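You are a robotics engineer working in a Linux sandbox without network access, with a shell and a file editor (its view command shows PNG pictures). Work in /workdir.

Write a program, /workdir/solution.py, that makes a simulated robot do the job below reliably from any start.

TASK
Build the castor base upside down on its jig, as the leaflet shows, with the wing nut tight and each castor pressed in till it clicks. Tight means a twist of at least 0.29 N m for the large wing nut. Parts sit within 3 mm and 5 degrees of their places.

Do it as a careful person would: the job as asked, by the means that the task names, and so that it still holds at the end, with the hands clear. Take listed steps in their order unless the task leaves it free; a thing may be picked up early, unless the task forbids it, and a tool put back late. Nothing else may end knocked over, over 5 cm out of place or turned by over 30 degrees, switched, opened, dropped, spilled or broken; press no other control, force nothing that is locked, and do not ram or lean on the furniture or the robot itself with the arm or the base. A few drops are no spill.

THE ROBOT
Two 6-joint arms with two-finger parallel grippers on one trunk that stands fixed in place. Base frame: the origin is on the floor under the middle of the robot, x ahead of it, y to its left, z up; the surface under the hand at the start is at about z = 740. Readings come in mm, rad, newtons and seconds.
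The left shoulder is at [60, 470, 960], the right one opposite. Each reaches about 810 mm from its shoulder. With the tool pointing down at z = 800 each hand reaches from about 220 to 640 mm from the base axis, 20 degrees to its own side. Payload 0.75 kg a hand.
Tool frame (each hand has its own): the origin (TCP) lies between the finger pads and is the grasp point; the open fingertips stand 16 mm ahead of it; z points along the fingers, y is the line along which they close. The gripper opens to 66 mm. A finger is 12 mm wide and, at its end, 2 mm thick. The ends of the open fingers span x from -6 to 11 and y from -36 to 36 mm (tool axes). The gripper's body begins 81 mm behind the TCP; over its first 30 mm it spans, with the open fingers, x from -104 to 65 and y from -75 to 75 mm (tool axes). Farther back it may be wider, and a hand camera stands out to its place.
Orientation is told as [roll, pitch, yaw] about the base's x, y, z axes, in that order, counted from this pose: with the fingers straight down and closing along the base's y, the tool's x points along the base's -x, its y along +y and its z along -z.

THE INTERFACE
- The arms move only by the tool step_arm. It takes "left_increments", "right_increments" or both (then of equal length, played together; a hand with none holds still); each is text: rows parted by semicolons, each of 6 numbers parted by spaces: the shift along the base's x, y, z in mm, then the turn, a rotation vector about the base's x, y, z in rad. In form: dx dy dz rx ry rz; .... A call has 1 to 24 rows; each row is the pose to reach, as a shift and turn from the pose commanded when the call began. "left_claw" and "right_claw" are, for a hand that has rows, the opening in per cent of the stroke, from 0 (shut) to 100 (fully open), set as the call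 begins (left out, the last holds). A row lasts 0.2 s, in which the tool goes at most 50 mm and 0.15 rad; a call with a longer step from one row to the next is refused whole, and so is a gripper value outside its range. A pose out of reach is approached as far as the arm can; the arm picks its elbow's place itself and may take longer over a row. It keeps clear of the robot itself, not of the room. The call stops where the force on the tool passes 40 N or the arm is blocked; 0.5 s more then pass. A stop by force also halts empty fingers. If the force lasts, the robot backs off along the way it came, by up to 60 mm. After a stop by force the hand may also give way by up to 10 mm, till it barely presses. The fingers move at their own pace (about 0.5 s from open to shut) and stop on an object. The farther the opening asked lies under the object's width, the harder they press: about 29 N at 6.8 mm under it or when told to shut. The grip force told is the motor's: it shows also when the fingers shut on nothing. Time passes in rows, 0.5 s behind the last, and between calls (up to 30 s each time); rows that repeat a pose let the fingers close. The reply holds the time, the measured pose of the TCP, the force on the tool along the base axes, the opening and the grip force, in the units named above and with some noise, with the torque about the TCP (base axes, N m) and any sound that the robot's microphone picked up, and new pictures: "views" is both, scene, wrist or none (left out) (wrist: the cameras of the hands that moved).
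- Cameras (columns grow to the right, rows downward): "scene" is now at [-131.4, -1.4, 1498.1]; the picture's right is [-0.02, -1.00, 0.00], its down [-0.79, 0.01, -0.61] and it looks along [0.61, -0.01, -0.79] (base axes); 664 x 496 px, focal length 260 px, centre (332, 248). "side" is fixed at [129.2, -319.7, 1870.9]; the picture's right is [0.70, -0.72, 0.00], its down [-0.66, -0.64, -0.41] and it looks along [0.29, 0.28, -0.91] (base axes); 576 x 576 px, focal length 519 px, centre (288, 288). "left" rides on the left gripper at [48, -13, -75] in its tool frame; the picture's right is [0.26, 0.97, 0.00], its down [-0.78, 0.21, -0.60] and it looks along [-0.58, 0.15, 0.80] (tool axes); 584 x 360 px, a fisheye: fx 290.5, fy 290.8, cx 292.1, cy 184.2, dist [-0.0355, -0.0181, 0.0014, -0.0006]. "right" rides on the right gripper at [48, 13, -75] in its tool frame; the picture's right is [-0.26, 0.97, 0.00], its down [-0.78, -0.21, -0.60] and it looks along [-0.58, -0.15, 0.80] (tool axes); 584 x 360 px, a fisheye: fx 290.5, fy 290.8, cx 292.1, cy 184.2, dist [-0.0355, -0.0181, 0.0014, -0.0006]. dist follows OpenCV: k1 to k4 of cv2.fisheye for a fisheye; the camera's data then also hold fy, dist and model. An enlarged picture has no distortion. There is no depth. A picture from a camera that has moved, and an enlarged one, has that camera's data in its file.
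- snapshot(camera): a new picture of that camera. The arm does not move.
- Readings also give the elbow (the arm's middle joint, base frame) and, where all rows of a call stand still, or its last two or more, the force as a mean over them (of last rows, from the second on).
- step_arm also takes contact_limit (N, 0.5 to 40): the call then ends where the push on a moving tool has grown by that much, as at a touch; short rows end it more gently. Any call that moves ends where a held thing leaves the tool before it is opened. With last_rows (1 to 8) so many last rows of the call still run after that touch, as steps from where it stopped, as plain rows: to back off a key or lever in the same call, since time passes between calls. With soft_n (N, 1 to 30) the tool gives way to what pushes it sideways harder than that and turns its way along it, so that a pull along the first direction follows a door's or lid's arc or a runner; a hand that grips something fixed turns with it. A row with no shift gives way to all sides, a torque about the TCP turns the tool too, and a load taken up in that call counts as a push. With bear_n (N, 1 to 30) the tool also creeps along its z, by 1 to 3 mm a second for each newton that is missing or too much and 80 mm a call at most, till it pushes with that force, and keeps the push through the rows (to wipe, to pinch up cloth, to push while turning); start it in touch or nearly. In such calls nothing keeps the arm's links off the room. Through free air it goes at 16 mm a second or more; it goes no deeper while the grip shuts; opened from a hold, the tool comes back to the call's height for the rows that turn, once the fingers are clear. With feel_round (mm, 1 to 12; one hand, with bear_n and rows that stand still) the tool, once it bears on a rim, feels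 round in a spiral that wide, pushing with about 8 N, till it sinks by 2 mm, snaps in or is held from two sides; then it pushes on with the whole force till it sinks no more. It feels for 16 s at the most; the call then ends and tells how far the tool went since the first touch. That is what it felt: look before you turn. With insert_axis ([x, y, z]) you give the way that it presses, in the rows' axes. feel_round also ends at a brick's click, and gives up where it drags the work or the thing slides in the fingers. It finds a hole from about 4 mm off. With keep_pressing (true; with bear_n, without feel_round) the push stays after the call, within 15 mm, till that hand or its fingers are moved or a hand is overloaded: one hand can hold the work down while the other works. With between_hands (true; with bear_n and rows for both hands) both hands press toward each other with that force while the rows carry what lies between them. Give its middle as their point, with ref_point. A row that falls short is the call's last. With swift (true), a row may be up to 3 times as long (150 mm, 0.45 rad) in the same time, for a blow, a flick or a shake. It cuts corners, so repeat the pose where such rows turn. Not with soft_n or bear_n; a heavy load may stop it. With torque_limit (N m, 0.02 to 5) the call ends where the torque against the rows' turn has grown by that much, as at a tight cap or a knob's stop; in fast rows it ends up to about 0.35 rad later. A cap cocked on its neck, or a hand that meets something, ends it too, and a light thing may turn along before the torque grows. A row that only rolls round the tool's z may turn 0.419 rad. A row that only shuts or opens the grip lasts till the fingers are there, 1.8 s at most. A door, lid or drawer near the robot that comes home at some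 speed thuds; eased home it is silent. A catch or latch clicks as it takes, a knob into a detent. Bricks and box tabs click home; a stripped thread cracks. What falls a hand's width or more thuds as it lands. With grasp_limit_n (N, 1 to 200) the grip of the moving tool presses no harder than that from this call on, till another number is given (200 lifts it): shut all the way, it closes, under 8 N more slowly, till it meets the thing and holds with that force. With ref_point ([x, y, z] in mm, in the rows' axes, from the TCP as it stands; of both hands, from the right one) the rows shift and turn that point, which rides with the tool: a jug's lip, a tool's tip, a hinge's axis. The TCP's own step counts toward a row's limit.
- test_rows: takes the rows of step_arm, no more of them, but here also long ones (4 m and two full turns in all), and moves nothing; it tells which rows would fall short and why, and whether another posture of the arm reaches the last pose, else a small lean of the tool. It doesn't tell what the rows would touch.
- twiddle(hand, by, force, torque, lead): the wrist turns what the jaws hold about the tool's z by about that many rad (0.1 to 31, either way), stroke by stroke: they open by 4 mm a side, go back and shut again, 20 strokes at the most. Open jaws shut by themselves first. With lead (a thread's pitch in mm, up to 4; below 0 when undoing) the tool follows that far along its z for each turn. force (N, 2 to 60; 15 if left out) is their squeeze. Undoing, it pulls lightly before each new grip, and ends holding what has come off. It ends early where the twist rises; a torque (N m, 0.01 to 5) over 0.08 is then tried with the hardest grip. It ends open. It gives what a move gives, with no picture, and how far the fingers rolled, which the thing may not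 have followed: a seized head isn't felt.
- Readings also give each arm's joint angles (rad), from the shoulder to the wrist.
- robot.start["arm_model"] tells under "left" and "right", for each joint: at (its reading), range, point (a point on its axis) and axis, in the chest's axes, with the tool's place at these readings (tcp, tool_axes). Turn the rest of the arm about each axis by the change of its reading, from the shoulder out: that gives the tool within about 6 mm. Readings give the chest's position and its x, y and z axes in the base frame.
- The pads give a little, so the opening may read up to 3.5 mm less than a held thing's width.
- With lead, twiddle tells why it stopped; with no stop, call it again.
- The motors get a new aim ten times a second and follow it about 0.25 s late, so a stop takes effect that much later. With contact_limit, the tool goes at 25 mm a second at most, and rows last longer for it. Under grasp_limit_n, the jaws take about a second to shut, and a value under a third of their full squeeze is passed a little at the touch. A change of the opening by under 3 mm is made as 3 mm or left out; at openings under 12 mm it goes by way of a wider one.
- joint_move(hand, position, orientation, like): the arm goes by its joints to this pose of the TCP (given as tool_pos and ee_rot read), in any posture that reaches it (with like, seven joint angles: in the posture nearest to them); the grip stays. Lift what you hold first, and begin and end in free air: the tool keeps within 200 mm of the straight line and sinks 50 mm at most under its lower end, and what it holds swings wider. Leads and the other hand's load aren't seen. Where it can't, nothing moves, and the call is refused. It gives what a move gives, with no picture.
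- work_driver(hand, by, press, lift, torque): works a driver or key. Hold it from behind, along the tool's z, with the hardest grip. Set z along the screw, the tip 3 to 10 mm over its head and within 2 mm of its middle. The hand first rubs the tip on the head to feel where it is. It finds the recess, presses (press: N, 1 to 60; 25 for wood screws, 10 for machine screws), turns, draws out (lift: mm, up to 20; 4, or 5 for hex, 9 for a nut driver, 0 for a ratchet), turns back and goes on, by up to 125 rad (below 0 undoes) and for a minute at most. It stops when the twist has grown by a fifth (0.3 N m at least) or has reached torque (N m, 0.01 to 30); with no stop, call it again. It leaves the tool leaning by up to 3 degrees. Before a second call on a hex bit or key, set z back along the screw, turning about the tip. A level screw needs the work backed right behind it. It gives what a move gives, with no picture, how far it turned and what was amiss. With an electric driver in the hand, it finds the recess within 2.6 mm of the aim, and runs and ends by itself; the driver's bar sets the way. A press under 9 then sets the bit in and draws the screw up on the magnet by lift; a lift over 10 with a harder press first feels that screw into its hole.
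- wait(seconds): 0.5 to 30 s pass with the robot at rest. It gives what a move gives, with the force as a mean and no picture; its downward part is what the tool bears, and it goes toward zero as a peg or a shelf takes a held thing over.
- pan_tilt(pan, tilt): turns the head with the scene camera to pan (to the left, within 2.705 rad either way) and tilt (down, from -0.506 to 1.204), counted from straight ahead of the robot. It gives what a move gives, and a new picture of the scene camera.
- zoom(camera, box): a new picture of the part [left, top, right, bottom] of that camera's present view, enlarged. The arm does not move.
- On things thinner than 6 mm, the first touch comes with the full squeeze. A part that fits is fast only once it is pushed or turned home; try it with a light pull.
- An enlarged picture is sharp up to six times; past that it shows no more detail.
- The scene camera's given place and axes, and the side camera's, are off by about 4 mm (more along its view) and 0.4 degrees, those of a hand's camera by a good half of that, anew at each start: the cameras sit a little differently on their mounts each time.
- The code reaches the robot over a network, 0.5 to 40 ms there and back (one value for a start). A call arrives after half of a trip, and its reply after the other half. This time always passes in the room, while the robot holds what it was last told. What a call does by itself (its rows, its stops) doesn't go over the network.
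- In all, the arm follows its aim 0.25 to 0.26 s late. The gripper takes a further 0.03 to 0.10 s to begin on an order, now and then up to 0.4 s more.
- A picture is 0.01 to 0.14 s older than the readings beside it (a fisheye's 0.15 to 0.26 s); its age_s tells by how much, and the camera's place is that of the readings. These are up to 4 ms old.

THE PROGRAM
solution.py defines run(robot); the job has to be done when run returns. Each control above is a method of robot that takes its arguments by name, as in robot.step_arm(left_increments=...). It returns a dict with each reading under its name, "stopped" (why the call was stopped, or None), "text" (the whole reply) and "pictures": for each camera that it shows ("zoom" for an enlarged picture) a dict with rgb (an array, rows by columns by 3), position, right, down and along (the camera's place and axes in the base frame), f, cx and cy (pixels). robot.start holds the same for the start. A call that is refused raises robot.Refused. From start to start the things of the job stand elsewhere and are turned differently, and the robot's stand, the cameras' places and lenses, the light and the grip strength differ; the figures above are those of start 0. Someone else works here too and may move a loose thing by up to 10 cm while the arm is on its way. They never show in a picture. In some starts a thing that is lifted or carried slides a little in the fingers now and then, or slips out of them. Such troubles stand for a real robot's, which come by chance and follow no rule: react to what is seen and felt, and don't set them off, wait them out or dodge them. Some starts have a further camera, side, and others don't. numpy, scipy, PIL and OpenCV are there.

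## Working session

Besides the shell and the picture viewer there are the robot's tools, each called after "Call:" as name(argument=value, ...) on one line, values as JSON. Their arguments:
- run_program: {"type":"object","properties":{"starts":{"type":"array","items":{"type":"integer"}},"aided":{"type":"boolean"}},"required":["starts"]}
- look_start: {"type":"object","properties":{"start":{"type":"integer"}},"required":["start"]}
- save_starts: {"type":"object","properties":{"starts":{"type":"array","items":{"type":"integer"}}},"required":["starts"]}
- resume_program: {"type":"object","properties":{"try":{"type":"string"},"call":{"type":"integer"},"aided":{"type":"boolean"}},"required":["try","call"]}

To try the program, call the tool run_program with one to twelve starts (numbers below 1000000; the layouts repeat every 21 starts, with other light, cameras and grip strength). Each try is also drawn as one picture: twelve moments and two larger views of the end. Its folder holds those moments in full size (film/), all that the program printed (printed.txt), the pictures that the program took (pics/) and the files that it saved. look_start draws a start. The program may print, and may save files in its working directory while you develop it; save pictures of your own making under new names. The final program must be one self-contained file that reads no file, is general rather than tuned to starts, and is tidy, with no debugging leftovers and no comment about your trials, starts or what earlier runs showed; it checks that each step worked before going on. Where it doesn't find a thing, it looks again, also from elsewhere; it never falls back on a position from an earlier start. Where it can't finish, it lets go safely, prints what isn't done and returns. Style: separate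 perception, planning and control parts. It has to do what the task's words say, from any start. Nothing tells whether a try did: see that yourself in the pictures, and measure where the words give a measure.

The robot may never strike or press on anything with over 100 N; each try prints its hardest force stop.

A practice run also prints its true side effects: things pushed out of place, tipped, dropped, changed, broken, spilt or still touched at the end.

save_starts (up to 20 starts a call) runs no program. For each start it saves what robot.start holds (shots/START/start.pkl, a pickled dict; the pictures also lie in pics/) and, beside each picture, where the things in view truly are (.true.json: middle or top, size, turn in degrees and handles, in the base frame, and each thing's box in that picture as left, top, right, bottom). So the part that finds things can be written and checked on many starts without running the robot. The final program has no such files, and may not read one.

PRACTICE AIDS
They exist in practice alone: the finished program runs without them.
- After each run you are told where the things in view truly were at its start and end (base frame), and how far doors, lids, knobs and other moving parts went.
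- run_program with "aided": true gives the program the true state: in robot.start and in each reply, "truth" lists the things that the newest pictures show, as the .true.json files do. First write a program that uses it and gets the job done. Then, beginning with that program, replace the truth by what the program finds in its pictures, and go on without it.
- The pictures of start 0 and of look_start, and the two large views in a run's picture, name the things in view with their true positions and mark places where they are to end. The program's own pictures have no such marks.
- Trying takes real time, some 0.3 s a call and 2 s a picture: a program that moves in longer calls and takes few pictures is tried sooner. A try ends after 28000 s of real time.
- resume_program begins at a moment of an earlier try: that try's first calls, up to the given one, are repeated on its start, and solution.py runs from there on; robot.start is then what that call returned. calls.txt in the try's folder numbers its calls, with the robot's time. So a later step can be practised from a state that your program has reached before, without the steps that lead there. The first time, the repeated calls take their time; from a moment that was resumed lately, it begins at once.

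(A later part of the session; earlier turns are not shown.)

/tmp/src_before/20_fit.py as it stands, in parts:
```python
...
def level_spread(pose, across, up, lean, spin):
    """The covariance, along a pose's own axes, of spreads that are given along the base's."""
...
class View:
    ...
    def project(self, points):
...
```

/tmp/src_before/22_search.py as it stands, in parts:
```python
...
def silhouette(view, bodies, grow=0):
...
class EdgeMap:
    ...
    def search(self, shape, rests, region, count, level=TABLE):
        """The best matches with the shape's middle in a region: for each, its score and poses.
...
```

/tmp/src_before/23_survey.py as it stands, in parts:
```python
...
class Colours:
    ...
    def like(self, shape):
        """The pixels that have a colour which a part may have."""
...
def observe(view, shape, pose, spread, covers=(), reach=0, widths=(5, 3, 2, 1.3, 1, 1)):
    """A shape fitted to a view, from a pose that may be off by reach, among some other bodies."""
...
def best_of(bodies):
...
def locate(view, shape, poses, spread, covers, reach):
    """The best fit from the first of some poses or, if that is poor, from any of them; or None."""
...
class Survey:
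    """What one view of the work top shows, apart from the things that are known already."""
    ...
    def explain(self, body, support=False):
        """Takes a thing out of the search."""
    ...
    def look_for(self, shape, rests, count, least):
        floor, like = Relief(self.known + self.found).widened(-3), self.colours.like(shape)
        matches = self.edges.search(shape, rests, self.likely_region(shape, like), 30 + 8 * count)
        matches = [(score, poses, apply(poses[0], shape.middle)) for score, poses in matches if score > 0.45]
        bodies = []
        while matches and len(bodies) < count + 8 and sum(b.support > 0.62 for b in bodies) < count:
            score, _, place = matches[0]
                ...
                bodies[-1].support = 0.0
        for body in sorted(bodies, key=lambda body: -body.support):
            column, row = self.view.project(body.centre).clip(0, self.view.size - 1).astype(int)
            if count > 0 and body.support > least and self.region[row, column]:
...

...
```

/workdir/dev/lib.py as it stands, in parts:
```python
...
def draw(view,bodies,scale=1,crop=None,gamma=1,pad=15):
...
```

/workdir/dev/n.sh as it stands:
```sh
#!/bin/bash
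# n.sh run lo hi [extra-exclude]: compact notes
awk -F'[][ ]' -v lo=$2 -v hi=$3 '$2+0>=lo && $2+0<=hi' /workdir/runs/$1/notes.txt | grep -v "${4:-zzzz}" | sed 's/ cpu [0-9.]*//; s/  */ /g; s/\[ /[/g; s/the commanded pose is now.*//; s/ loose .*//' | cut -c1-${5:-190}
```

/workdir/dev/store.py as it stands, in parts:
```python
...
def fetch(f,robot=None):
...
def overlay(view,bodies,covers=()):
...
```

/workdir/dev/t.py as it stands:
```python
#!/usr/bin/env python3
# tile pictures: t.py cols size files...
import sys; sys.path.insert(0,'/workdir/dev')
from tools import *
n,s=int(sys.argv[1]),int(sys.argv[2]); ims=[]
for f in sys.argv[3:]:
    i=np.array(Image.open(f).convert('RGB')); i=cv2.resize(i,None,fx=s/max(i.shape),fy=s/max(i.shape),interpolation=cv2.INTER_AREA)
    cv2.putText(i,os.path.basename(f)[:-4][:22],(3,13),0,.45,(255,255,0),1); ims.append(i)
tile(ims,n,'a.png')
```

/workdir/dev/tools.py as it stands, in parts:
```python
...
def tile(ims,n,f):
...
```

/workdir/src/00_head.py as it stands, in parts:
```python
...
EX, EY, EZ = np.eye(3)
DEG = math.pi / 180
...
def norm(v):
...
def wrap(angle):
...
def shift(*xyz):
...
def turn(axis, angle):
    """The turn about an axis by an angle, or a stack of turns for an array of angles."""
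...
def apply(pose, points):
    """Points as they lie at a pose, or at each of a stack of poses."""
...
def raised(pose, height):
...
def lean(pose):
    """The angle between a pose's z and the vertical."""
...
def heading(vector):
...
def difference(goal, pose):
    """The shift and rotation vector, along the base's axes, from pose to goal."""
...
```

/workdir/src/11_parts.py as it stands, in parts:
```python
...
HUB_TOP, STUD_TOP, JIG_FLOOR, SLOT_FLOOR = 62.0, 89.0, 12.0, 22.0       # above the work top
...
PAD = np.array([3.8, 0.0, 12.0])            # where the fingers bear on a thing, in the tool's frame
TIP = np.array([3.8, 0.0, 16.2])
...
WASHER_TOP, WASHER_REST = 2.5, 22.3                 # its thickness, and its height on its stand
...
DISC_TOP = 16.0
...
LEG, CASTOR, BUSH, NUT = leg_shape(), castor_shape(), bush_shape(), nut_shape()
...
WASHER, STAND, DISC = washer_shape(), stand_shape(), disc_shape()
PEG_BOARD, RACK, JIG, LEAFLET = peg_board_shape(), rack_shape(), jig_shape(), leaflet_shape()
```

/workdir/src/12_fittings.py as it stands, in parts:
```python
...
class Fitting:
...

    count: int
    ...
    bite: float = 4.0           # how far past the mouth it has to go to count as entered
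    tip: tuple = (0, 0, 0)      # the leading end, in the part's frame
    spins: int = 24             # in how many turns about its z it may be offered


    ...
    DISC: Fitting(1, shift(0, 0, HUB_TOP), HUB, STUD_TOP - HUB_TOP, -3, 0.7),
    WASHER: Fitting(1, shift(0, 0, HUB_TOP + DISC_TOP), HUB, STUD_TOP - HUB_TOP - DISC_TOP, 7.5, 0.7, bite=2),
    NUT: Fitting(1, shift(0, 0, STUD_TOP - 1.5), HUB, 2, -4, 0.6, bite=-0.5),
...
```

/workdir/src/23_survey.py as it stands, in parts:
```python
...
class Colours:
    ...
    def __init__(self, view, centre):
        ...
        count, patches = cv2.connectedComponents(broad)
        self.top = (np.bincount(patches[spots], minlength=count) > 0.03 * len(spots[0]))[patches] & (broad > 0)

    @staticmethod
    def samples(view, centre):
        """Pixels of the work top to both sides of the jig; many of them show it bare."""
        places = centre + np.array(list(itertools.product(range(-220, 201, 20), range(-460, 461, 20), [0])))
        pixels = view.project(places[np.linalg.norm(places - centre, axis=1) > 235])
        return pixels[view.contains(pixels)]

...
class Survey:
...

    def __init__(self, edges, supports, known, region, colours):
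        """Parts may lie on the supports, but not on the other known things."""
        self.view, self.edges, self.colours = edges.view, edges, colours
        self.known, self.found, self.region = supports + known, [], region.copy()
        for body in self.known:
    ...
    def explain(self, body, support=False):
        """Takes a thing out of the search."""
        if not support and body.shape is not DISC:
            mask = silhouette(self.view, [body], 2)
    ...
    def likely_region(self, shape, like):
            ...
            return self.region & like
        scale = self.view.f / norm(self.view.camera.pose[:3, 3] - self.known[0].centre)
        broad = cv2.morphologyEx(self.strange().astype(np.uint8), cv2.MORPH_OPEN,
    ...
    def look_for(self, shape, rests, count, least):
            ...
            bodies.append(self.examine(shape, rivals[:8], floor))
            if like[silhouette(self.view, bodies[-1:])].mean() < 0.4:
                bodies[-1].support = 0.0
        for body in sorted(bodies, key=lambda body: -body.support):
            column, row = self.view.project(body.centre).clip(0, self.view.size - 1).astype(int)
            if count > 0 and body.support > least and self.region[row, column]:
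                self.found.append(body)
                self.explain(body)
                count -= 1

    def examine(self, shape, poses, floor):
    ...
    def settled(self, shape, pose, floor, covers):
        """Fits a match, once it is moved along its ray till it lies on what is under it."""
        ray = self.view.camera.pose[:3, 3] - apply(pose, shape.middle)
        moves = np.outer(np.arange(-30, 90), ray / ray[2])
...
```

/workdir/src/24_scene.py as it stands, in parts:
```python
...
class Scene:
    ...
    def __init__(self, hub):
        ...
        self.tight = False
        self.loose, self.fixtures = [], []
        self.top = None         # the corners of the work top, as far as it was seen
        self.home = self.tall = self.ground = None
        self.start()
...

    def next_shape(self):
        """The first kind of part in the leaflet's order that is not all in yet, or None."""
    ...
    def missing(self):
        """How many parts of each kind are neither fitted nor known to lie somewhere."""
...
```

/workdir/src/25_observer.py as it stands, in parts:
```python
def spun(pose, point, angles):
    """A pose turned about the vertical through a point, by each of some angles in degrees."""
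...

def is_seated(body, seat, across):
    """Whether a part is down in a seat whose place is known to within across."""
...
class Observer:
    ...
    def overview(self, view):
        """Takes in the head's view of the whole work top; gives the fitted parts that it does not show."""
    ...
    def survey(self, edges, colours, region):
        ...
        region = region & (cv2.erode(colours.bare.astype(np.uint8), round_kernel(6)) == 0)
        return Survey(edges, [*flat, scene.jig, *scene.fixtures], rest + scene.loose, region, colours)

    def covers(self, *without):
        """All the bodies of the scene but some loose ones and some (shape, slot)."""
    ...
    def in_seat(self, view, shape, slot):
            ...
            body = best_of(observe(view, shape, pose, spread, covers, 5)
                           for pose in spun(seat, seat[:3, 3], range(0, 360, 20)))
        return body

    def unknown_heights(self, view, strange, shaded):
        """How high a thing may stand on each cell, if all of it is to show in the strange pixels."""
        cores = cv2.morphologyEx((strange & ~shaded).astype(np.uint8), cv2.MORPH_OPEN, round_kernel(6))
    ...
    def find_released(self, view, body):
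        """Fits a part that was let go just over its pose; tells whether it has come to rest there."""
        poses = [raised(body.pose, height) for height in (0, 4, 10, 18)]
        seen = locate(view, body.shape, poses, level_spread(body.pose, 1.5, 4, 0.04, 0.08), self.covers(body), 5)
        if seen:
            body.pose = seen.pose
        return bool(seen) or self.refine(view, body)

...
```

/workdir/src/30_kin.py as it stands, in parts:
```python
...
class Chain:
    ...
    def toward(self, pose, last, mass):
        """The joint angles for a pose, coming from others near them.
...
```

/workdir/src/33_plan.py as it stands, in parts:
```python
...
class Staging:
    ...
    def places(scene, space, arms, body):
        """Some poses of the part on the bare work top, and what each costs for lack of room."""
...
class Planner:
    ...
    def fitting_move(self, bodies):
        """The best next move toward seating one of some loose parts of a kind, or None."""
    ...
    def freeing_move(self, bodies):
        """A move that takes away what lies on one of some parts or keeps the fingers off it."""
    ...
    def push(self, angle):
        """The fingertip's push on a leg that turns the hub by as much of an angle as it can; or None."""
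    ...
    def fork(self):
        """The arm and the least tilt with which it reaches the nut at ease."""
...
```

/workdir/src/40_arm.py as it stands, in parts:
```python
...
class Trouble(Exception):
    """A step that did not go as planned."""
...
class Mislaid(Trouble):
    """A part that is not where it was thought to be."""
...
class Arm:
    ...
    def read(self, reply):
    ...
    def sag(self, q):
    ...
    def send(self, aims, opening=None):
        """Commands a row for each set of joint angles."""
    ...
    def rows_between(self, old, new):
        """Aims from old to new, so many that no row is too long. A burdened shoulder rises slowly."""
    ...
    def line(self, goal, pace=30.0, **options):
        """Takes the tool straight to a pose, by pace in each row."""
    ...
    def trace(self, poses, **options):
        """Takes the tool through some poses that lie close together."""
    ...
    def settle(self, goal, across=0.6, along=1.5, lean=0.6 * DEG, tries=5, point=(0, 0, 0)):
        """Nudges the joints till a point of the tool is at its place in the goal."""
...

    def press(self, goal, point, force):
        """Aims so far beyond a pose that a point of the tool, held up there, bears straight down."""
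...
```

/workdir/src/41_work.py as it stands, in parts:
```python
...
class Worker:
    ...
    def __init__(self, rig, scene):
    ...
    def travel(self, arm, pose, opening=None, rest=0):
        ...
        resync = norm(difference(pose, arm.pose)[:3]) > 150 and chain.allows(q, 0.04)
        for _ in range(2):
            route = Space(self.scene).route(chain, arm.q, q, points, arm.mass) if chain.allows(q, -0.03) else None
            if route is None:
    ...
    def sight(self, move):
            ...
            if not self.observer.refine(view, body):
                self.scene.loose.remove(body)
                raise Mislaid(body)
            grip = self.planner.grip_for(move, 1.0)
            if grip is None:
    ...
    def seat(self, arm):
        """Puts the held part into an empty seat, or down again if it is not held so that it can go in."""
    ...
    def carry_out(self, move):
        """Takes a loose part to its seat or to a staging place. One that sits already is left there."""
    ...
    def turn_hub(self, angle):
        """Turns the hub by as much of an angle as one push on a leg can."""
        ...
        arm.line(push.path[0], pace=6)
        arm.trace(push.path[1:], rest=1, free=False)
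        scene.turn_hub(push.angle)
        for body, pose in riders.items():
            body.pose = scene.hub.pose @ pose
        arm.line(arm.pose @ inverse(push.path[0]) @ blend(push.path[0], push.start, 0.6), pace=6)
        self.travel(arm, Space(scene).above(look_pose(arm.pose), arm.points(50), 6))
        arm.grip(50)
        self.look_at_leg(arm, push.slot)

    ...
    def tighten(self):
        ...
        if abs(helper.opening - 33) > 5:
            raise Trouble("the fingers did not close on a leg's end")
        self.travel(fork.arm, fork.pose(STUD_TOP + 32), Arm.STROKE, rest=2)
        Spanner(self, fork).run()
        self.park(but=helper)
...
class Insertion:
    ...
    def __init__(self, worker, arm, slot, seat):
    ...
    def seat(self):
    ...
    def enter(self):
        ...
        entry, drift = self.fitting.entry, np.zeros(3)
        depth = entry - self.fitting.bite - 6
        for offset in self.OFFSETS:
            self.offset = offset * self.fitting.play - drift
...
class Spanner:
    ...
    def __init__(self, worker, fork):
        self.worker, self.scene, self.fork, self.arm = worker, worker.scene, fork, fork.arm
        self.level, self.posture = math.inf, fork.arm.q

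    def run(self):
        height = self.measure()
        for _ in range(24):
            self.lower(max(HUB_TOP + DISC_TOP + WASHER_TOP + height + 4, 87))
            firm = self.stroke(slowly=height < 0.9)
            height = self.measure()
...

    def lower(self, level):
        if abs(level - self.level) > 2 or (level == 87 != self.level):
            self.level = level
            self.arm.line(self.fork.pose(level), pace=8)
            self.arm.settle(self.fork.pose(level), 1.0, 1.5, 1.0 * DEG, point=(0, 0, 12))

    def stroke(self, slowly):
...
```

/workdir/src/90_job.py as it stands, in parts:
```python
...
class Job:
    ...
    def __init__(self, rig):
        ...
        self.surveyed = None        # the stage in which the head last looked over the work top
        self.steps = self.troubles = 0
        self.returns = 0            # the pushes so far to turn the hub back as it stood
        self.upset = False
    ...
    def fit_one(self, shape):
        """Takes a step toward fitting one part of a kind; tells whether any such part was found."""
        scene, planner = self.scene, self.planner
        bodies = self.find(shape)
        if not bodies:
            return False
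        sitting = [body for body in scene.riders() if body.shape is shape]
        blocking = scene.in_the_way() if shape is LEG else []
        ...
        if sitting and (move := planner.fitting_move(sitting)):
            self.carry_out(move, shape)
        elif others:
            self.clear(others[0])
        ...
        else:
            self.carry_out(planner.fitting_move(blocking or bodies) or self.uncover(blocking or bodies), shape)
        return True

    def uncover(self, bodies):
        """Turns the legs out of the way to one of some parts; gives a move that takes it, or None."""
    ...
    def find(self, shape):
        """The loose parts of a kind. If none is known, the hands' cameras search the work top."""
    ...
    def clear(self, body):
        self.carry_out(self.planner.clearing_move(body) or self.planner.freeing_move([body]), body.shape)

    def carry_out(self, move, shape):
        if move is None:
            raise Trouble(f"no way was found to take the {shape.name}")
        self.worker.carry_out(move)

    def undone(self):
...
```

```bash
cd /workdir; dev/n.sh 036_start68 1030 1060 "sync\|find_load\|find_support" 170 | cut -c1-150; dev/n.sh 036_start68 1310 1440 "sync\|find_load\|find_support" 170 | cut -c1-150; python3 dev/t.py 4 400 runs/036_start68/s/{1332,1358,1392,1053}.jpg
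```

```text
[1030 1105s] look miss [-0.1 0.6 10.8] rot [0.3 -0.4 -0.2] F [-0.1 2.1 1.6] w 23.8 m 114
[1031 1106s] release [359.6 55.5 777.6] off [-0. -0.8 4. -0.1 0.2 -0.1] tilt 24 q [1.08 0.78 1.25 -0.12 0.69 0.46] F [-3.7 -6.1 0.5]
[1035 1109s] find_released bush s0.75 n143 d[0.2 0.1 1. -0.4 -0.1 -0. ] 
[1035 1109s] seated_slot leg s0.79 n277 d[-0.2 0.4 -0.6 0.2 -0. 0.2] 1
[1035 1109s] FITTED bush 1
[1049 1115s] overview turned 91.7 fitted 13 missing {}
[1053 1124s] confirm leg s0.77 n597 d[-1.7 -5. 0.9 -0.2 0.2 3.1] True
[1053 1124s] MOVE right castor [500.5 -249.5 758.3] cost 2.1 
[1059 1134s] refine castor s0.64 n315 d[-2.2 2.9 3.5 0.1 1. -1.7] 
[1059 1134s] seated_slot None
[1312 1450s] find_leg leg s0.75 n444 d[0.8 0.8 0.8 -0. -0.1 0.2] 
[1312 1450s] turned 46.7 -> -87.7
[1312 1450s] TURN 88
[1322 1465s] find_leg leg s0.79 n184 d[-0.2 -0.1 0.7 -0. 0. 0.4] 
[1322 1465s] turned 58.7 -> -29.1
[1322 1465s] TURN 29
[1332 1477s] find_leg leg LOST s0.00 n0 d[0. 0. 0. 0. 0. 0.] 
[1332 1477s] TROUBLE Trouble a fitted leg is not where it should be ['turn_hub', '_', 'turn_hub', 'look_at_leg']
[1348 1484s] overview turned -13.9 fitted 18 missing {}
[1348 1484s] TURN 14
[1358 1499s] find_leg leg LOST s0.00 n0 d[0. 0. 0. 0. 0. 0.] 
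[1358 1499s] TROUBLE Trouble a fitted leg is not where it should be ['turn_hub', '_', 'turn_hub', 'look_at_leg']
[1374 1506s] overview turned -10.7 fitted 18 missing {}
[1374 1506s] TURN 11
[1384 1522s] find_leg leg s0.53 n258 d[13. 9.5 2. 0.1 0.3 -7.5] 
[1384 1522s] turned 3.3 -> -7.5
[1384 1522s] TURN 7
[1392 1530s] find_leg leg LOST s0.00 n0 d[0. 0. 0. 0. 0. 0.] 
[1392 1530s] TROUBLE Trouble a fitted leg is not where it should be ['turn_hub', '_', 'turn_hub', 'look_at_leg']
[1408 1537s] overview turned -9.3 fitted 18 missing {}
[1408 1537s] TURN 9
[1418 1552s] find_leg leg s0.58 n253 d[11.3 10. 2.6 0.1 0.3 -7. ] 
[1418 1552s] turned 2.3 -> -7.0
[1418 1552s] TURN 7
[1426 1561s] find_leg leg s0.55 n236 d[10.2 10.1 2.4 -0. -0. -6.4] 
[1426 1561s] turned 0.4 -> -6.6
[1430 1568s] END
```

View /workdir/viz/a.png

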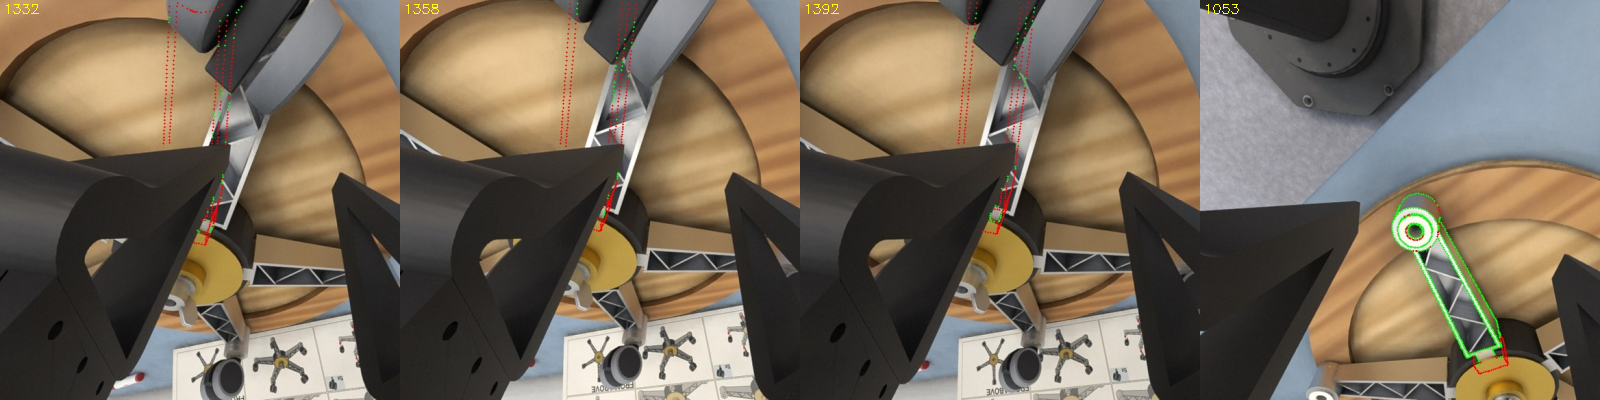

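```bash
cd /workdir; grep -n "class Body" -A32 src/20_fit.py; grep -n "def silhouette" -A14 src/*.py; grep -n "def outlined" -A10 src/*.py; grep -n "def level_spread" -A8 src/*.py;  grep -n "def turn(" -A6 src/*.py; grep -n "def resting" -A14 src/*.py
```

```text
6:class Body:
7-    """A pose that a fit may adjust, with the spread of its first guess along its own axes."""
8-
9-    def __init__(self, pose, spread=None, shape=None):
10-        self.pose, self.guess, self.shape = pose.copy(), pose.copy(), shape
11-        self.spread = None if spread is None else np.asarray(spread, float)
12-        if self.spread is not None and self.spread.ndim == 1:
13-            self.spread = np.diag(self.spread ** 2)
14-        self.covariance = self.spread
15-        self.support, self.seen = 0.0, 0
16-
17-    @property
18-    def evidence(self):
19-        """How many more of its edge samples found an edge than would by chance."""
20-        return self.seen * (self.support - 0.35)
21-
22-    @property
23-    def centre(self):
24-        return apply(self.pose, self.shape.middle)
25-
26-
27-def level_spread(pose, across, up, lean, spin):
28-    """The covariance, along a pose's own axes, of spreads that are given along the base's."""
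29-    axes = np.kron(np.eye(2), pose[:3, :3].T)
30-    return axes @ np.diag(np.square([across, across, up, lean, lean, spin])) @ axes.T
31-
32-
33-class View:
34-    """A picture without distortion, and the camera that took it."""
35-
36-    def __init__(self, picture, camera=None):
37-        self.rgb = np.asarray(picture["rgb"])
38-        axes = np.c_[picture["right"], picture["down"], picture["along"]]
src/22_search.py:30:def silhouette(view, bodies, grow=0):
src/22_search.py-31-    return outlined(view, [apply(b.pose, s.points) for b in bodies for s in b.shape.solids], grow)
src/22_search.py-32-
src/22_search.py-33-
src/22_search.py-34-def round_kernel(radius):
src/22_search.py-35-    return cv2.getStructuringElement(cv2.MORPH_ELLIPSE, (2 * radius + 1,) * 2)
src/22_search.py-36-
src/22_search.py-37-
src/22_search.py-38-class EdgeMap:
src/22_search.py-39-    """How well each pixel of a view lies on an edge, for each direction that the edge may have.
src/22_search.py-40-
src/22_search.py-41-    The coarse layers forgive a miss of SLACK pixels, the fine ones of about one.
src/22_search.py-42-    """
src/22_search.py-43-
src/22_search.py-44-    SLACK = 4
src/22_search.py:19:def outlined(view, clouds, grow=0):
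src/22_search.py-20-    """The pixels within the outline of any of some clouds of points."""
src/22_search.py-21-    mask = np.zeros(view.size[::-1], np.uint8)
src/22_search.py-22-    for points in clouds:
src/22_search.py-23-        outline = cv2.convexHull(view.project(points).clip(-9000, 9000).round().astype(np.int32))
src/22_search.py-24-        cv2.fillConvexPoly(mask, outline, 1)
src/22_search.py-25-        if grow:
src/22_search.py-26-            cv2.polylines(mask, [outline], True, 1, 2 * grow)
src/22_search.py-27-    return mask > 0
src/22_search.py-28-
src/22_search.py-29-
src/20_fit.py:27:def level_spread(pose, across, up, lean, spin):
src/20_fit.py-28-    """The covariance, along a pose's own axes, of spreads that are given along the base's."""
src/20_fit.py-29-    axes = np.kron(np.eye(2), pose[:3, :3].T)
src/20_fit.py-30-    return axes @ np.diag(np.square([across, across, up, lean, lean, spin])) @ axes.T
src/20_fit.py-31-
src/20_fit.py-32-
src/20_fit.py-33-class View:
src/20_fit.py-34-    """A picture without distortion, and the camera that took it."""
src/20_fit.py-35-
src/00_head.py:60:def turn(axis, angle):
src/00_head.py-61-    """The turn about an axis by an angle, or a stack of turns for an array of angles."""
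src/00_head.py-62-    cross, angle = np.cross(np.eye(3), axis), np.asarray(angle)[..., None, None]
src/00_head.py-63-    return frame(np.eye(3) + np.sin(angle) * cross + (1 - np.cos(angle)) * (cross @ cross))
src/00_head.py-64-
src/00_head.py-65-
src/00_head.py-66-def inverse(pose):
src/22_search.py:143:def resting(shape, ups, turns, symmetry=1):
src/22_search.py-144-    """The poses of a shape on a level support: each of its directions in ups on top, at each turn."""
src/22_search.py-145-    poses = []
src/22_search.py-146-    for up in map(unit, ups):
src/22_search.py-147-        level = swing(up, EZ) if up[2] > -0.999 else rot(EX * math.pi)
src/22_search.py-148-        height = -(shape.points @ up).min()
src/22_search.py-149-        poses += [frame(rot(EZ * k * 2 * math.pi / turns / symmetry) @ level, height * EZ)
src/22_search.py-150-                  for k in range(turns)]
src/22_search.py-151-    return np.array(poses)
```

```bash
cd /workdir; python3 - <<'E'
def sub(p,*pairs):
    s=open(p).read()
    for a,b in pairs:
        assert s.count(a)==1,(p,s.count(a),a)
        s=s.replace(a,b)
    open(p,'w').write(s)
sub('src/20_fit.py',('''        self.support, self.seen = 0.0, 0

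    @property
    def evidence''','''        self.support, self.seen = 0.0, 0
        self.found_from = None      # the camera's place, for a body that a search has found

    @property
    def evidence'''))
sub('src/23_survey.py',
('''        self.top = (np.bincount(patches[spots], minlength=count) > 0.03 * len(spots[0]))[patches] & (broad > 0)
''','''        self.top = (np.bincount(patches[spots], minlength=count) > 3)[patches] & (broad > 0)
'''),
('''        places = centre + np.array(list(itertools.product(range(-220, 201, 20), range(-460, 461, 20), [0])))
        pixels = view.project(places[np.linalg.norm(places - centre, axis=1) > 235])
''','''        places = np.array(list(itertools.product(range(-220, 301, 20), range(-560, 561, 20), [0])))
        pixels = view.project(centre + places[np.hypot(places[:, 0].clip(None, 0), places[:, 1]) > 235])
'''),
('''    def __init__(self, edges, supports, known, region, colours):
        """Parts may lie on the supports, but not on the other known things."""
        self.view, self.edges, self.colours = edges.view, edges, colours
''','''    def __init__(self, edges, supports, known, region, colours, phantoms):
        """Parts may lie on the supports, but not on the other known things. Phantoms are not found again."""
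        self.view, self.edges, self.colours = edges.view, edges, colours
        self.eye = self.view.camera.pose[:3, 3]
        self.phantoms = [body for body in phantoms if norm(body.found_from - self.eye) < 30]
'''),
('''        """Takes a thing out of the search."""
''','''        """Takes a thing out of the search; the leaflet with the parts that are drawn on it."""
        if body.shape is LEAFLET:
            self.region &= ~silhouette(self.view, [body])
'''),
('''        scale = self.view.f / norm(self.view.camera.pose[:3, 3] - self.known[0].centre)''','''        scale = self.view.f / norm(self.eye - self.known[0].centre)'''),
('''            if like[silhouette(self.view, bodies[-1:])].mean() < 0.4:
                bodies[-1].support = 0.0
''','''            if not self.credible(bodies[-1], like):
                bodies[-1].support = 0.0
'''),
('''                self.found.append(body)
                self.explain(body)
                count -= 1
''','''                body.found_from = self.eye
                self.found.append(body)
                self.explain(body)
                count -= 1

    def credible(self, body, like):
        """Whether a fit has the colour of its part, and has not led astray before."""
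        return (like[silhouette(self.view, [body])].mean() >= 0.4 and not any(
            other.shape is body.shape and norm(other.centre - body.centre) < 10 for other in self.phantoms))
'''),
('''        ray = self.view.camera.pose[:3, 3] - apply(pose, shape.middle)''','''        ray = self.eye - apply(pose, shape.middle)'''))
sub('src/24_scene.py',
('''        self.loose, self.fixtures = [], []
''','''        self.loose, self.fixtures = [], []
        self.phantoms = []      # the finds that have come to nothing
'''),
('''    def next_shape(self):''','''    def forget(self, body):
        """Stops believing in a loose part."""
        self.loose.remove(body)
        if body.found_from is not None:
            self.phantoms.append(body)

    def next_shape(self):'''))
sub('src/25_observer.py',
('''def is_seated(''','''def cocked(seat):
    """The poses of a washer that has caught on the stud's tip, over its seat."""
    return raised(seat, 8) @ turn(EZ, np.arange(8) * 45 * DEG) @ turn(EY, 24 * DEG)


def is_seated('''),
('''rest + scene.loose, region, colours)''','''rest + scene.loose, region, colours,
                      scene.phantoms)'''),
('''                           for pose in spun(seat, seat[:3, 3], range(0, 360, 20)))
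''','''                           for pose in spun(seat, seat[:3, 3], range(0, 360, 20)))
        elif body.support < 0.6 and shape is WASHER:
            body = best_of(observe(view, shape, pose, level_spread(pose, 2.5, 2, 0.15, 0.1), covers, 4)
                           for pose in [seat, *cocked(seat)])
'''),
('''        seen = locate(view, body.shape, poses, level_spread(body.pose, 1.5, 4, 0.04, 0.08), self.covers(body), 5)
''','''        seen = locate(view, body.shape, poses, level_spread(body.pose, 1.5, 4, 0.04, 0.08), self.covers(body), 5)
        if not seen and body.shape is WASHER:
            seen = locate(view, WASHER, cocked(body.pose), [2, 2, 2, 0.2, 0.2, 0.1], self.covers(body), 4)
'''))
sub('src/12_fittings.py',
('''    tip: tuple''','''    firm: bool = True           # whether it stays as it is held when it is pushed over the rim
    tip: tuple'''),
('7.5, 0.7, bite=2)','7.5, 0.6, 2, False)'))
sub('src/40_arm.py',
('''    def press(self, goal''','''    def catch_up(self, goal):
        """Shifts the aim by what the tool lacks to a pose, against a steady push or sag."""
        lack = self.chain.toward(goal, self.q, self.mass) - self.q
        self.send(self.rows_between(self.aim, self.aim + lack.clip(-3 * DEG, 3 * DEG)) * 1, None)

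    def press(self, goal'''.replace(' * 1, None)',')')))
sub('src/41_work.py',
('''                self.scene.loose.remove(body)
                raise Mislaid(body)
            grip =''','''                self.scene.forget(body)
                raise Mislaid(body)
            grip ='''),
('''        arm.trace(push.path[1:], rest=1, free=False)
        scene.turn_hub(push.angle)
''','''        arm.trace(push.path[1:], rest=1, free=False)
        for count in range(4):
            lack = wrap(heading(apply(push.path[-1], TIP) - scene.centre) - heading(apply(arm.pose, TIP) - scene.centre))
            if lack * np.sign(angle) < 1.5 * DEG or count == 3:
                break
            arm.catch_up(push.path[-1])
        scene.turn_hub(push.angle - lack)
'''),
('''            raise Trouble("the fingers did not close on a leg's end")
''','''            raise Trouble("the fingers did not close on a leg's end")
        helper.line(raised(helper.pose, -2), free=False)
'''),
('''        depth = entry - self.fitting.bite - 6
''','''        depth = entry - self.fitting.bite - (6 if self.fitting.firm else 3.5)
'''),
('''            for _ in range(2):
                if seen and not self.entered''','''            for _ in range(2 if self.fitting.firm else 0):
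                if seen and not self.entered'''),
('''        self.level, self.posture = math.inf, fork.arm.q
''','''        self.posture = fork.arm.q
'''),
('''        for _ in range(24):
            self.lower(max(HUB_TOP + DISC_TOP + WASHER_TOP + height + 4, 87))
''','''        for count in range(24):
            self.lower(self.fork.pose(max(HUB_TOP + DISC_TOP + WASHER_TOP + height + 4, 87)), first=not count)
'''),
('''    def lower(self, level):
        if abs(level - self.level) > 2 or (level == 87 != self.level):
            self.level = level
            self.arm.line(self.fork.pose(level), pace=8)
            self.arm.settle(self.fork.pose(level), 1.0, 1.5, 1.0 * DEG, point=(0, 0, 12))
''','''    def lower(self, pose, first):
        """Keeps the hand at a pose. Once it has rolled, its joints have shaken free of their friction."""
        miss = apply(pose, PAD) - apply(self.arm.pose, PAD)
        if first or norm(miss) > 12:
            self.arm.line(pose, pace=8)
            self.arm.settle(pose, 1.0, 1.5, 1.0 * DEG, point=PAD)
        elif norm(miss) > 1.5:
            self.arm.catch_up(pose)
'''))
sub('src/90_job.py',
('''        self.steps = self.troubles = 0
''','''        self.steps = self.troubles = self.searches = 0
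'''),
('''        """Takes a step toward fitting one part of a kind; tells whether any such part was found."""
        scene, planner = self.scene, self.planner
        bodies = self.find(shape)
        if not bodies:
            return False
''','''        """Takes a step toward fitting one part of a kind; tells whether there is hope of finding one."""
        scene, planner = self.scene, self.planner
        bodies = self.find(shape)
        if not bodies:
            scene.phantoms, self.surveyed, self.searches = [], None, self.searches + 1
            return self.searches < 3
'''),
('''            self.carry_out(move, shape)
''','''            self.worker.carry_out(move)
'''),
('''            self.carry_out(planner.fitting_move(blocking or bodies) or self.uncover(blocking or bodies), shape)
''','''            bodies = blocking or bodies
            self.carry_out(planner.fitting_move(bodies) or self.uncover(bodies), bodies)
'''),
('''self.planner.freeing_move([body]), body.shape)''','''self.planner.freeing_move([body]), [body])'''),
('''    def carry_out(self, move, shape):
        if move is None:
            raise Trouble(f"no way was found to take the {shape.name}")
''','''    def carry_out(self, move, bodies):
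        """Makes a move. If there is none for some parts, they are to be found and measured anew."""
        if move is None:
            for body in bodies:
                self.scene.forget(body)
                self.planner.hints.append(body.centre)
            raise Trouble(f"no way was found to take the {bodies[0].shape.name}")
'''))
E
grep -n "def catch_up" -A6 src/40_arm.py; cat > dev/t3.py <<'E'
import sys; sys.path.insert(0,'/workdir/dev')
from lib import *
def fix(o):
    o.scene.phantoms=[]
    for b in o.scene.loose: b.found_from=None
o,view,a=fetch('runs/036_start43/o/0468_find_released.pkl'); fix(o); b=a[0]; p=b.pose
print(o.find_released(view,b),difference(b.pose,p)*U,b.support,b.seen); ims=[overlay(view,[b])]
o,view,a=fetch('runs/036_start43/o/0482_overview.pkl'); fix(o); o.overview(view); print([(b.shape.name,b.centre,round(b.support,2),round(lean(b.pose)/DEG)) for b in o.scene.loose if b.shape is WASHER])
ims.append(draw(view,[b for b in o.scene.loose if b.shape is WASHER],4,True,pad=50)); tile(ims,2,'a.png')
for r,f in(('036_start49','0055'),):
    o,view,a=fetch(f'runs/{r}/o/{f}_overview.pkl'); fix(o); o.overview(view); print(o.scene.missing().values(),[(b.shape.name,b.centre,round(b.support,2)) for b in o.scene.loose],len(o.scene.fixtures))
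E
OMP_NUM_THREADS=1 python3 dev/t3.py
```

```text
195:    def catch_up(self, goal):
196-        """Shifts the aim by what the tool lacks to a pose, against a steady push or sag."""
197-        lack = self.chain.toward(goal, self.q, self.mass) - self.q
198-        self.send(self.rows_between(self.aim, self.aim + lack.clip(-3 * DEG, 3 * DEG)))
199-
200-    def press(self, goal, point, force):
201-        """Aims so far beyond a pose that a point of the tool, held up there, bears straight down."""
False [0. 0. 0. 0. 0. 0.] 0.0 0
[('washer', array([499.533, -89.074, 827.144]), 0.68, 31)]
dict_values([0, 0, 0, 0, 0, 0]) [('leg', array([295.645, 349.14 , 761.867]), 0.78), ('leg', array([461.738, 235.441, 762.424]), 0.78), ('leg', array([389.497, 216.443, 762.113]), 0.77), ('leg', array([668.721, 256.985, 760.416]), 0.76), ('leg', array([516.76 , 274.438, 761.718]), 0.7), ('clamp disc', array([ 730.47 , -478.931,  748.193]), 0.79), ('castor', array([ 778.429, -421.205,  759.3  ]), 0.69), ('castor', array([ 596.414, -413.403,  761.506]), 0.68), ('castor', array([ 418.794, -567.66 ,  760.65 ]), 0.67), ('castor', array([ 505.989, -369.309,  760.073]), 0.66), ('castor', array([ 714.352, -535.191,  761.545]), 0.63), ('washer', array([ 334.236, -349.867,  762.994]), 0.79), ('bush', array([ 270.011, -178.177,  751.543]), 0.71), ('bush', array([ 590.33 , -292.693,  751.455]), 0.7), ('bush', array([ 344.878, -577.533,  751.823]), 0.69), ('bush', array([ 514.933, -241.112,  763.598]), 0.67), ('wing nut', array([ 666.452, -324.527,  752.568]), 0.68), ('bush', array([ 292.624, -489.264,  749.735]), 0.59)] 4
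```

View /workdir/viz/a.png

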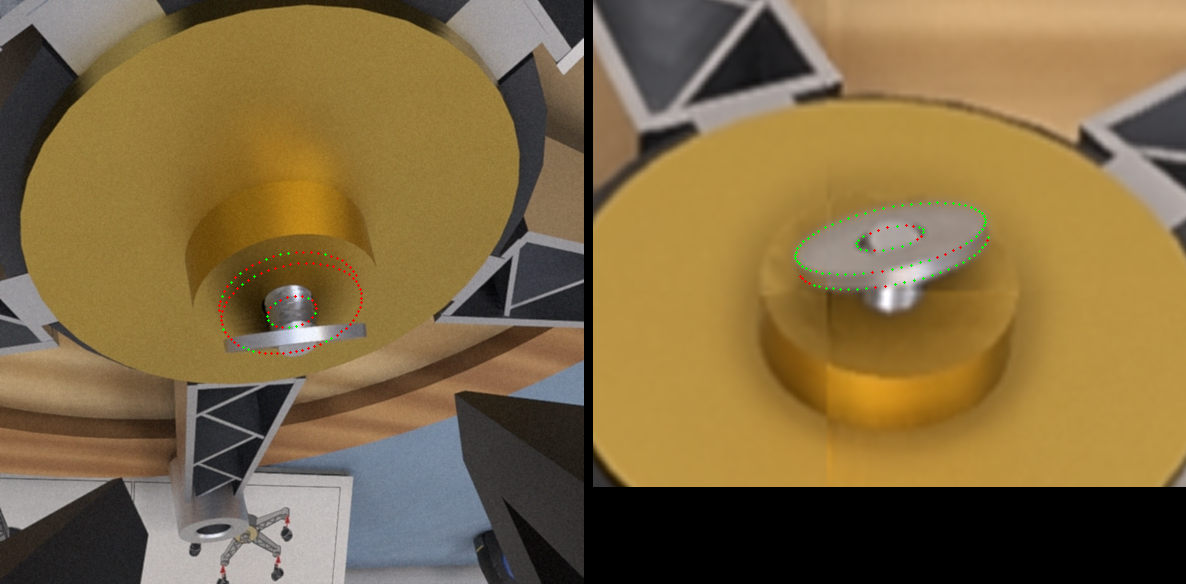

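```bash
cd /workdir; python3 - <<'E'
p='src/25_observer.py'; s=open(p).read()
a='''        if not seen and body.shape is WASHER:
            seen = locate(view, WASHER, cocked(body.pose), [2, 2, 2, 0.2, 0.2, 0.1], self.covers(body), 4)
'''
assert a in s; open(p,'w').write(s.replace(a,''))
E
cat > dev/t3.py <<'E'
import sys; sys.path.insert(0,'/workdir/dev')
from lib import *
def fix(o):
    o.scene.phantoms=[]
    for b in o.scene.loose: b.found_from=None
old=Survey.examine
def ex(s,shape,poses,floor):
    b=old(s,shape,poses,floor)
    if shape is BUSH: print('  ex',b.centre,round(lean(b.pose)/DEG),round(b.support,2),b.seen,[ (round(lean(p)/DEG)) for p in poses], s.colours.like(shape)[silhouette(s.view,[b])].mean().round(2))
    return b
Survey.examine=ex
o,view,a=fetch(f'runs/036_start49/o/0055_overview.pkl'); fix(o); o.overview(view)
b=o.scene.loose[-1]; t=observe(view,BUSH,shift(276,-472,740),level_spread(np.eye(4),4,1.5,.06,.2),reach=6); print(t.support,t.centre)
tile([draw(view,[b],5,True,pad=30),draw(view,[t],5,True,pad=30)],2,'a.png')
E
OMP_NUM_THREADS=1 python3 dev/t3.py; sed -n 38,142p src/22_search.py
```

```text
  ex [ 270.011 -178.177  751.543] 1 0.71 171 [0, 0, 0, 0] 0.69
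  ex [ 344.878 -577.533  751.823] 1 0.69 183 [0] 0.7
  ex [ 514.933 -241.112  763.598] 0 0.67 183 [0] 0.86
  ex [ 278.181 -472.716  751.178] 1 0.59 179 [0, 0] 0.61
  ex [ 292.624 -489.264  749.735] 82 0.59 179 [79, 79, 79, 79] 0.62
  ex [ 590.33  -292.693  751.455] 1 0.7 161 [0] 0.69
  ex [ 613.51  -302.289  749.492] 85 0.54 173 [79, 79, 79, 79, 79, 79, 79] 0.68
  ex [ 536.472 -249.366  763.339] 86 0.6 179 [79, 79, 79, 79, 79] 0.63
  ex [ 362.561 -598.989  749.016] 91 0.56 181 [79, 79, 79, 79, 79] 0.61
  ex [ 721.352 -315.004  749.082] 83 0.31 172 [79, 79] 0.98
  ex [ 656.009 -320.322  750.296] 9 0.54 189 [0, 79] 0.44
  ex [ 282.376 -184.071  754.104] 66 0.59 175 [79, 79, 79, 79, 79, 79, 79, 79] 0.69
  ex [ 666.137 -324.316  751.01 ] 72 0.42 171 [79, 79, 79, 79, 79, 79, 79, 79] 0.49
  ex [ 278.181 -472.716  751.178] 1 0.59 179 [0, 0] 0.61
  ex [ 292.624 -489.264  749.735] 82 0.59 179 [79, 80, 80, 79, 79, 80] 0.62
  ex [ 694.564 -209.209  754.58 ] 38 0.58 113 [40, 40] 0.2
  ex [ 832.705 -466.927  757.152] 138 0.49 148 [140, 140] 0.49
  ex [750.819   9.008 757.05 ] 141 0.39 165 [140, 140, 140, 140] 0.91
  ex [ 722.964 -226.112  757.581] 137 0.54 200 [140, 140, 140, 140] 0.82
  ex [ 721.357 -315.006  749.082] 83 0.31 172 [80, 80, 79] 0.98
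  ex [ 838.059 -499.651  757.837] 136 0.48 146 [140, 40, 140, 40] 0.7
  ex [716.626  -5.466 754.299] 39 0.61 106 [40, 40] 0.13
0.5810413040586728 [ 277.579 -472.522  751.731]
class EdgeMap:
    """How well each pixel of a view lies on an edge, for each direction that the edge may have.

    The coarse layers forgive a miss of SLACK pixels, the fine ones of about one.
    """

    SLACK = 4

    def __init__(self, view):
        self.view, fine, coarse = view, [], []
        for angle in np.arange(BINS) * math.pi / BINS:
            x, y = math.cos(angle), math.sin(angle)
            mix = np.array([[4 * x * x - 3, 8 * x * y, 4 * y * y - 3]], np.float32)
            energy = np.maximum(cv2.transform(view.tensor(1.2), mix), 0)
            across = np.zeros((3, 3), np.uint8)
            across[1, 1] = across[1 + round(y), 1 + round(x)] = across[1 - round(y), 1 - round(x)] = 1
            energy *= energy >= cv2.dilate(energy, across)
            ridges = (energy / (energy + (1.2 * FAINT) ** 2) * 255).astype(np.uint8)
            near = cv2.dilate(ridges, round_kernel(1))
            fine.append(np.maximum(near, cv2.dilate(ridges, round_kernel(2)) // 2))
            coarse.append(cv2.dilate(ridges, round_kernel(self.SLACK)))
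        self.fine, self.coarse = np.array(fine), np.array(coarse)

    def blank(self, mask):
        self.fine[:, mask] = self.coarse[:, mask] = NEUTRAL

    def erase(self, body):
        """Takes out a body's own edges, but not those of what may lie on it."""
        places, tangents, _ = visible_edges(self.view, body)
        pixels, normals, local = edge_pixels(self.view, body, places, tangents)
        along = normals[:, ::-1] * [1, -1] * self.view.f / local[:, 2:] * body.shape.step * 0.6
        strokes = np.stack([pixels - along, pixels + along], 1).round().astype(np.int32)
        for k in range(BINS):
            near = abs(normals @ [math.cos(k * math.pi / BINS), math.sin(k * math.pi / BINS)]) > 0.8
            for layer, width in ((self.fine[k], 5), (self.coarse[k], 2 * self.SLACK + 2)):
                mask = cv2.polylines(np.zeros_like(layer), strokes[near], False, 1, width)
                np.minimum(layer, NEUTRAL, out=layer, where=mask > 0)

    def scores(self, layers, shape, poses, offsets):
        """How well the shape matches at each pose (rows) when shifted by each offset (pixels)."""
        view = self.view
        relative = inverse(view.camera.pose) @ poses
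        eyes = -np.einsum("tab,ta->tb", relative[:, :3, :3], relative[:, :3, 3])
        samples = np.array([sketch(shape, eye) for eye in eyes])
        axes = relative[:, :3, :3].transpose(0, 2, 1)
        local, along = samples[..., :3] @ axes + relative[:, None, :3, 3], samples[..., 3:] @ axes
        flat = (local[..., :2] / np.maximum(local[..., 2:], 1)).clip(-2, 2)
        way = along[..., :2] - flat * along[..., 2:]
        bins = (np.arctan2(way[..., 0], -way[..., 1]) / math.pi * BINS).round().astype(int) % BINS
        pixels = (flat * view.f + view.centre).round().astype(int)
        low = pixels.min((0, 1)) + offsets.min(0)
        size = pixels.max((0, 1)) + offsets.max(0) - low + 1
        window = np.full((BINS, size[1], size[0]), NEUTRAL, np.uint8)
        a, b = np.clip(low, 0, view.size), np.clip(low + size, 0, view.size)
        if (b > a).all():
            window[:, a[1] - low[1]:b[1] - low[1], a[0] - low[0]:b[0] - low[0]] = (
                layers[:, a[1]:b[1], a[0]:b[0]])
        starts = (bins * size[1] + pixels[..., 1] - low[1]) * size[0] + pixels[..., 0] - low[0]
        steps, window = offsets[:, 1] * size[0] + offsets[:, 0], window.ravel()
        return np.array([window.take(start[:, None] + steps).sum(0, np.uint16)
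                         for start in starts]) / (255.0 * SAMPLES)

    def placed(self, shape, rests, pixel, level):
        """The rests, on a level, moved so that the shape's middle shows at a pixel."""
        poses, middles = rests.copy(), rests[:, :3, :3] @ shape.middle + rests[:, :3, 3]
        pixels = np.broadcast_to(pixel, (len(rests), 2))
        poses[:, :3, 3] += self.view.on_level(pixels, level + middles[:, 2:]) - middles
        return poses

    def search(self, shape, rests, region, count, level=TABLE):
        """The best matches with the shape's middle in a region: for each, its score and poses.

        rests are the poses that the shape may have over the origin of its support.
        """
        stride, found = self.SLACK + 1, []
        spots = np.argwhere(region[::stride, ::stride])[:, ::-1] * stride
        tiles = spots // round(0.1 * self.view.f) @ [1, 1000]
        for tile in np.unique(tiles):
            own = spots[tiles == tile]
            anchor = own.mean(0).round().astype(int)
            scores = self.scores(self.coarse, shape, self.placed(shape, rests, anchor, level), own - anchor)
            best = scores.max(0)
            while best.max() > 0.5:
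                k = best.argmax()
                near = np.linalg.norm(own - own[k], axis=1) < 2.5 * stride
                found.append((best[k], own[k], rests[np.argsort(-scores[:, near].max(1))[:10]]))
                best[near] = 0
        found.sort(key=lambda match: -match[0])
        matches = [self.sharpen(shape, likely, spot, level) for _, spot, likely in found[:count]]
        return sorted(matches, key=lambda match: -match[0])

    def sharpen(self, shape, rests, spot, level):
        """The best score in the fine layers near a spot, and the few poses that come close to it."""
        scale = self.view.f / norm(self.view.on_level(spot, level) - self.view.camera.pose[:3, 3])
        spins = np.array([0, -1, 1, -2, 2]) * 2.5 / (shape.radius * scale)
        rests = np.concatenate([turn(EZ, spin) @ rests for spin in spins])
        offsets = np.argwhere(round_kernel(11)) - 11
        scores = self.scores(self.fine, shape, self.placed(shape, rests, spot, level), offsets)
        best = scores.max(1).reshape(len(spins), -1)
        order = np.argsort(-best.max(0))[:3]
        order = order[best.max(0)[order] > best.max() - 0.04]
        chosen = best.argmax(0)[order] * best.shape[1] + order
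        return best.max(), self.placed(shape, rests[chosen], spot + offsets[scores[chosen].argmax(1)], level)
```

View /workdir/viz/a.png

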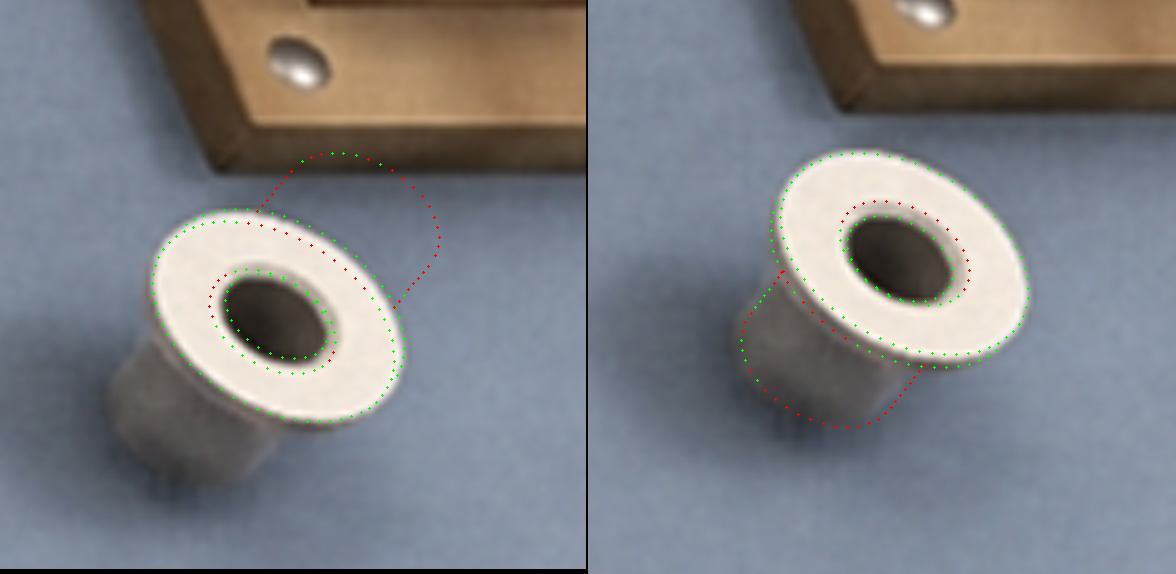

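```bash
cd /workdir; cat > dev/sub.py <<'E'
def sub(p,*pairs):
    p='/workdir/src/'+p; s=open(p).read()
    for a,b in pairs:
        assert s.count(a)==1,(p,s.count(a),a)
        s=s.replace(a,b)
    open(p,'w').write(s)
E
cd dev; python3 - <<'E'
from sub import sub
sub('23_survey.py',('''        for body in sorted(bodies, key=lambda body: -body.support):
''','''        for body in sorted(bodies, key=lambda body: 0.2 * self.share(self.colours.shaded, body) - body.support):
'''),
('''    def credible(self, body, like):''','''    def share(self, mask, body):
        """How much of a body's outline some pixels fill."""
        return mask[silhouette(self.view, [body])].mean()

    def credible(self, body, like):'''),
('''(like[silhouette(self.view, [body])].mean() >= 0.4 and''','''(self.share(like, body) >= 0.4 and'''))
E
cd ..; cat dev/truth.py | head -30; cat dev/mosaic.py; ls shots/7 shots/7/pics; ls pics | head
```

```text
import json,glob,numpy as np
def truth(n):
    t=json.load(open(glob.glob(f'/workdir/shots/{n}/**/*scene*.true.json',recursive=True)[0]))['things']
    return t
if __name__=='__main__':
  print(truth(0)[0]); print(truth(0)[-1])
from lib import *
def stitch0(pictures,f=1500.):
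    boxes=np.array([[-p['cx']/p['f'],-p['cy']/p['f'],(p['rgb'].shape[1]-p['cx'])/p['f'],(p['rgb'].shape[0]-p['cy'])/p['f']] for p in pictures])*f
    lo,hi=boxes[:,:2].min(0),boxes[:,2:].max(0); size=(hi-lo).astype(int); rgb=np.zeros((size[1],size[0],3),np.uint8)
    for p,b in zip(pictures,boxes):
        s=f/p['f']; M=np.c_[np.eye(2)*s,b[:2]-lo+(s-1)/2]
        cv2.warpAffine(p['rgb'],M,tuple(size),rgb,cv2.INTER_LINEAR,cv2.BORDER_TRANSPARENT)
    return dict(pictures[0],rgb=rgb,f=f,cx=-lo[0],cy=-lo[1])
def mosaic(n):
    if n<10: return stitch0([load(f'/workdir/runs/003_start{n}/pics/{k:03d}_zoom') for k in(8,10,11,13,12,14,9)])
    return stitch0([load(f) for f in sorted(glob.glob(f'/workdir/runs/025_start{n}/pics/*_zoom.png'))])
if __name__=='__main__':
    for n in range(20):
        m=mosaic(n); cv2.imwrite(f'/workdir/viz/m{n}.png',m['rgb'][...,::-1]); print(n,m['rgb'].shape,end=' ')
shots/7:
pics
start.pkl

shots/7/pics:
000_left.json
000_left.png
000_left.true.json
000_right.json
000_right.png
000_right.true.json
000_scene.json
000_scene.png
000_scene.true.json
000_side.json
000_side.png
000_side.true.json
```

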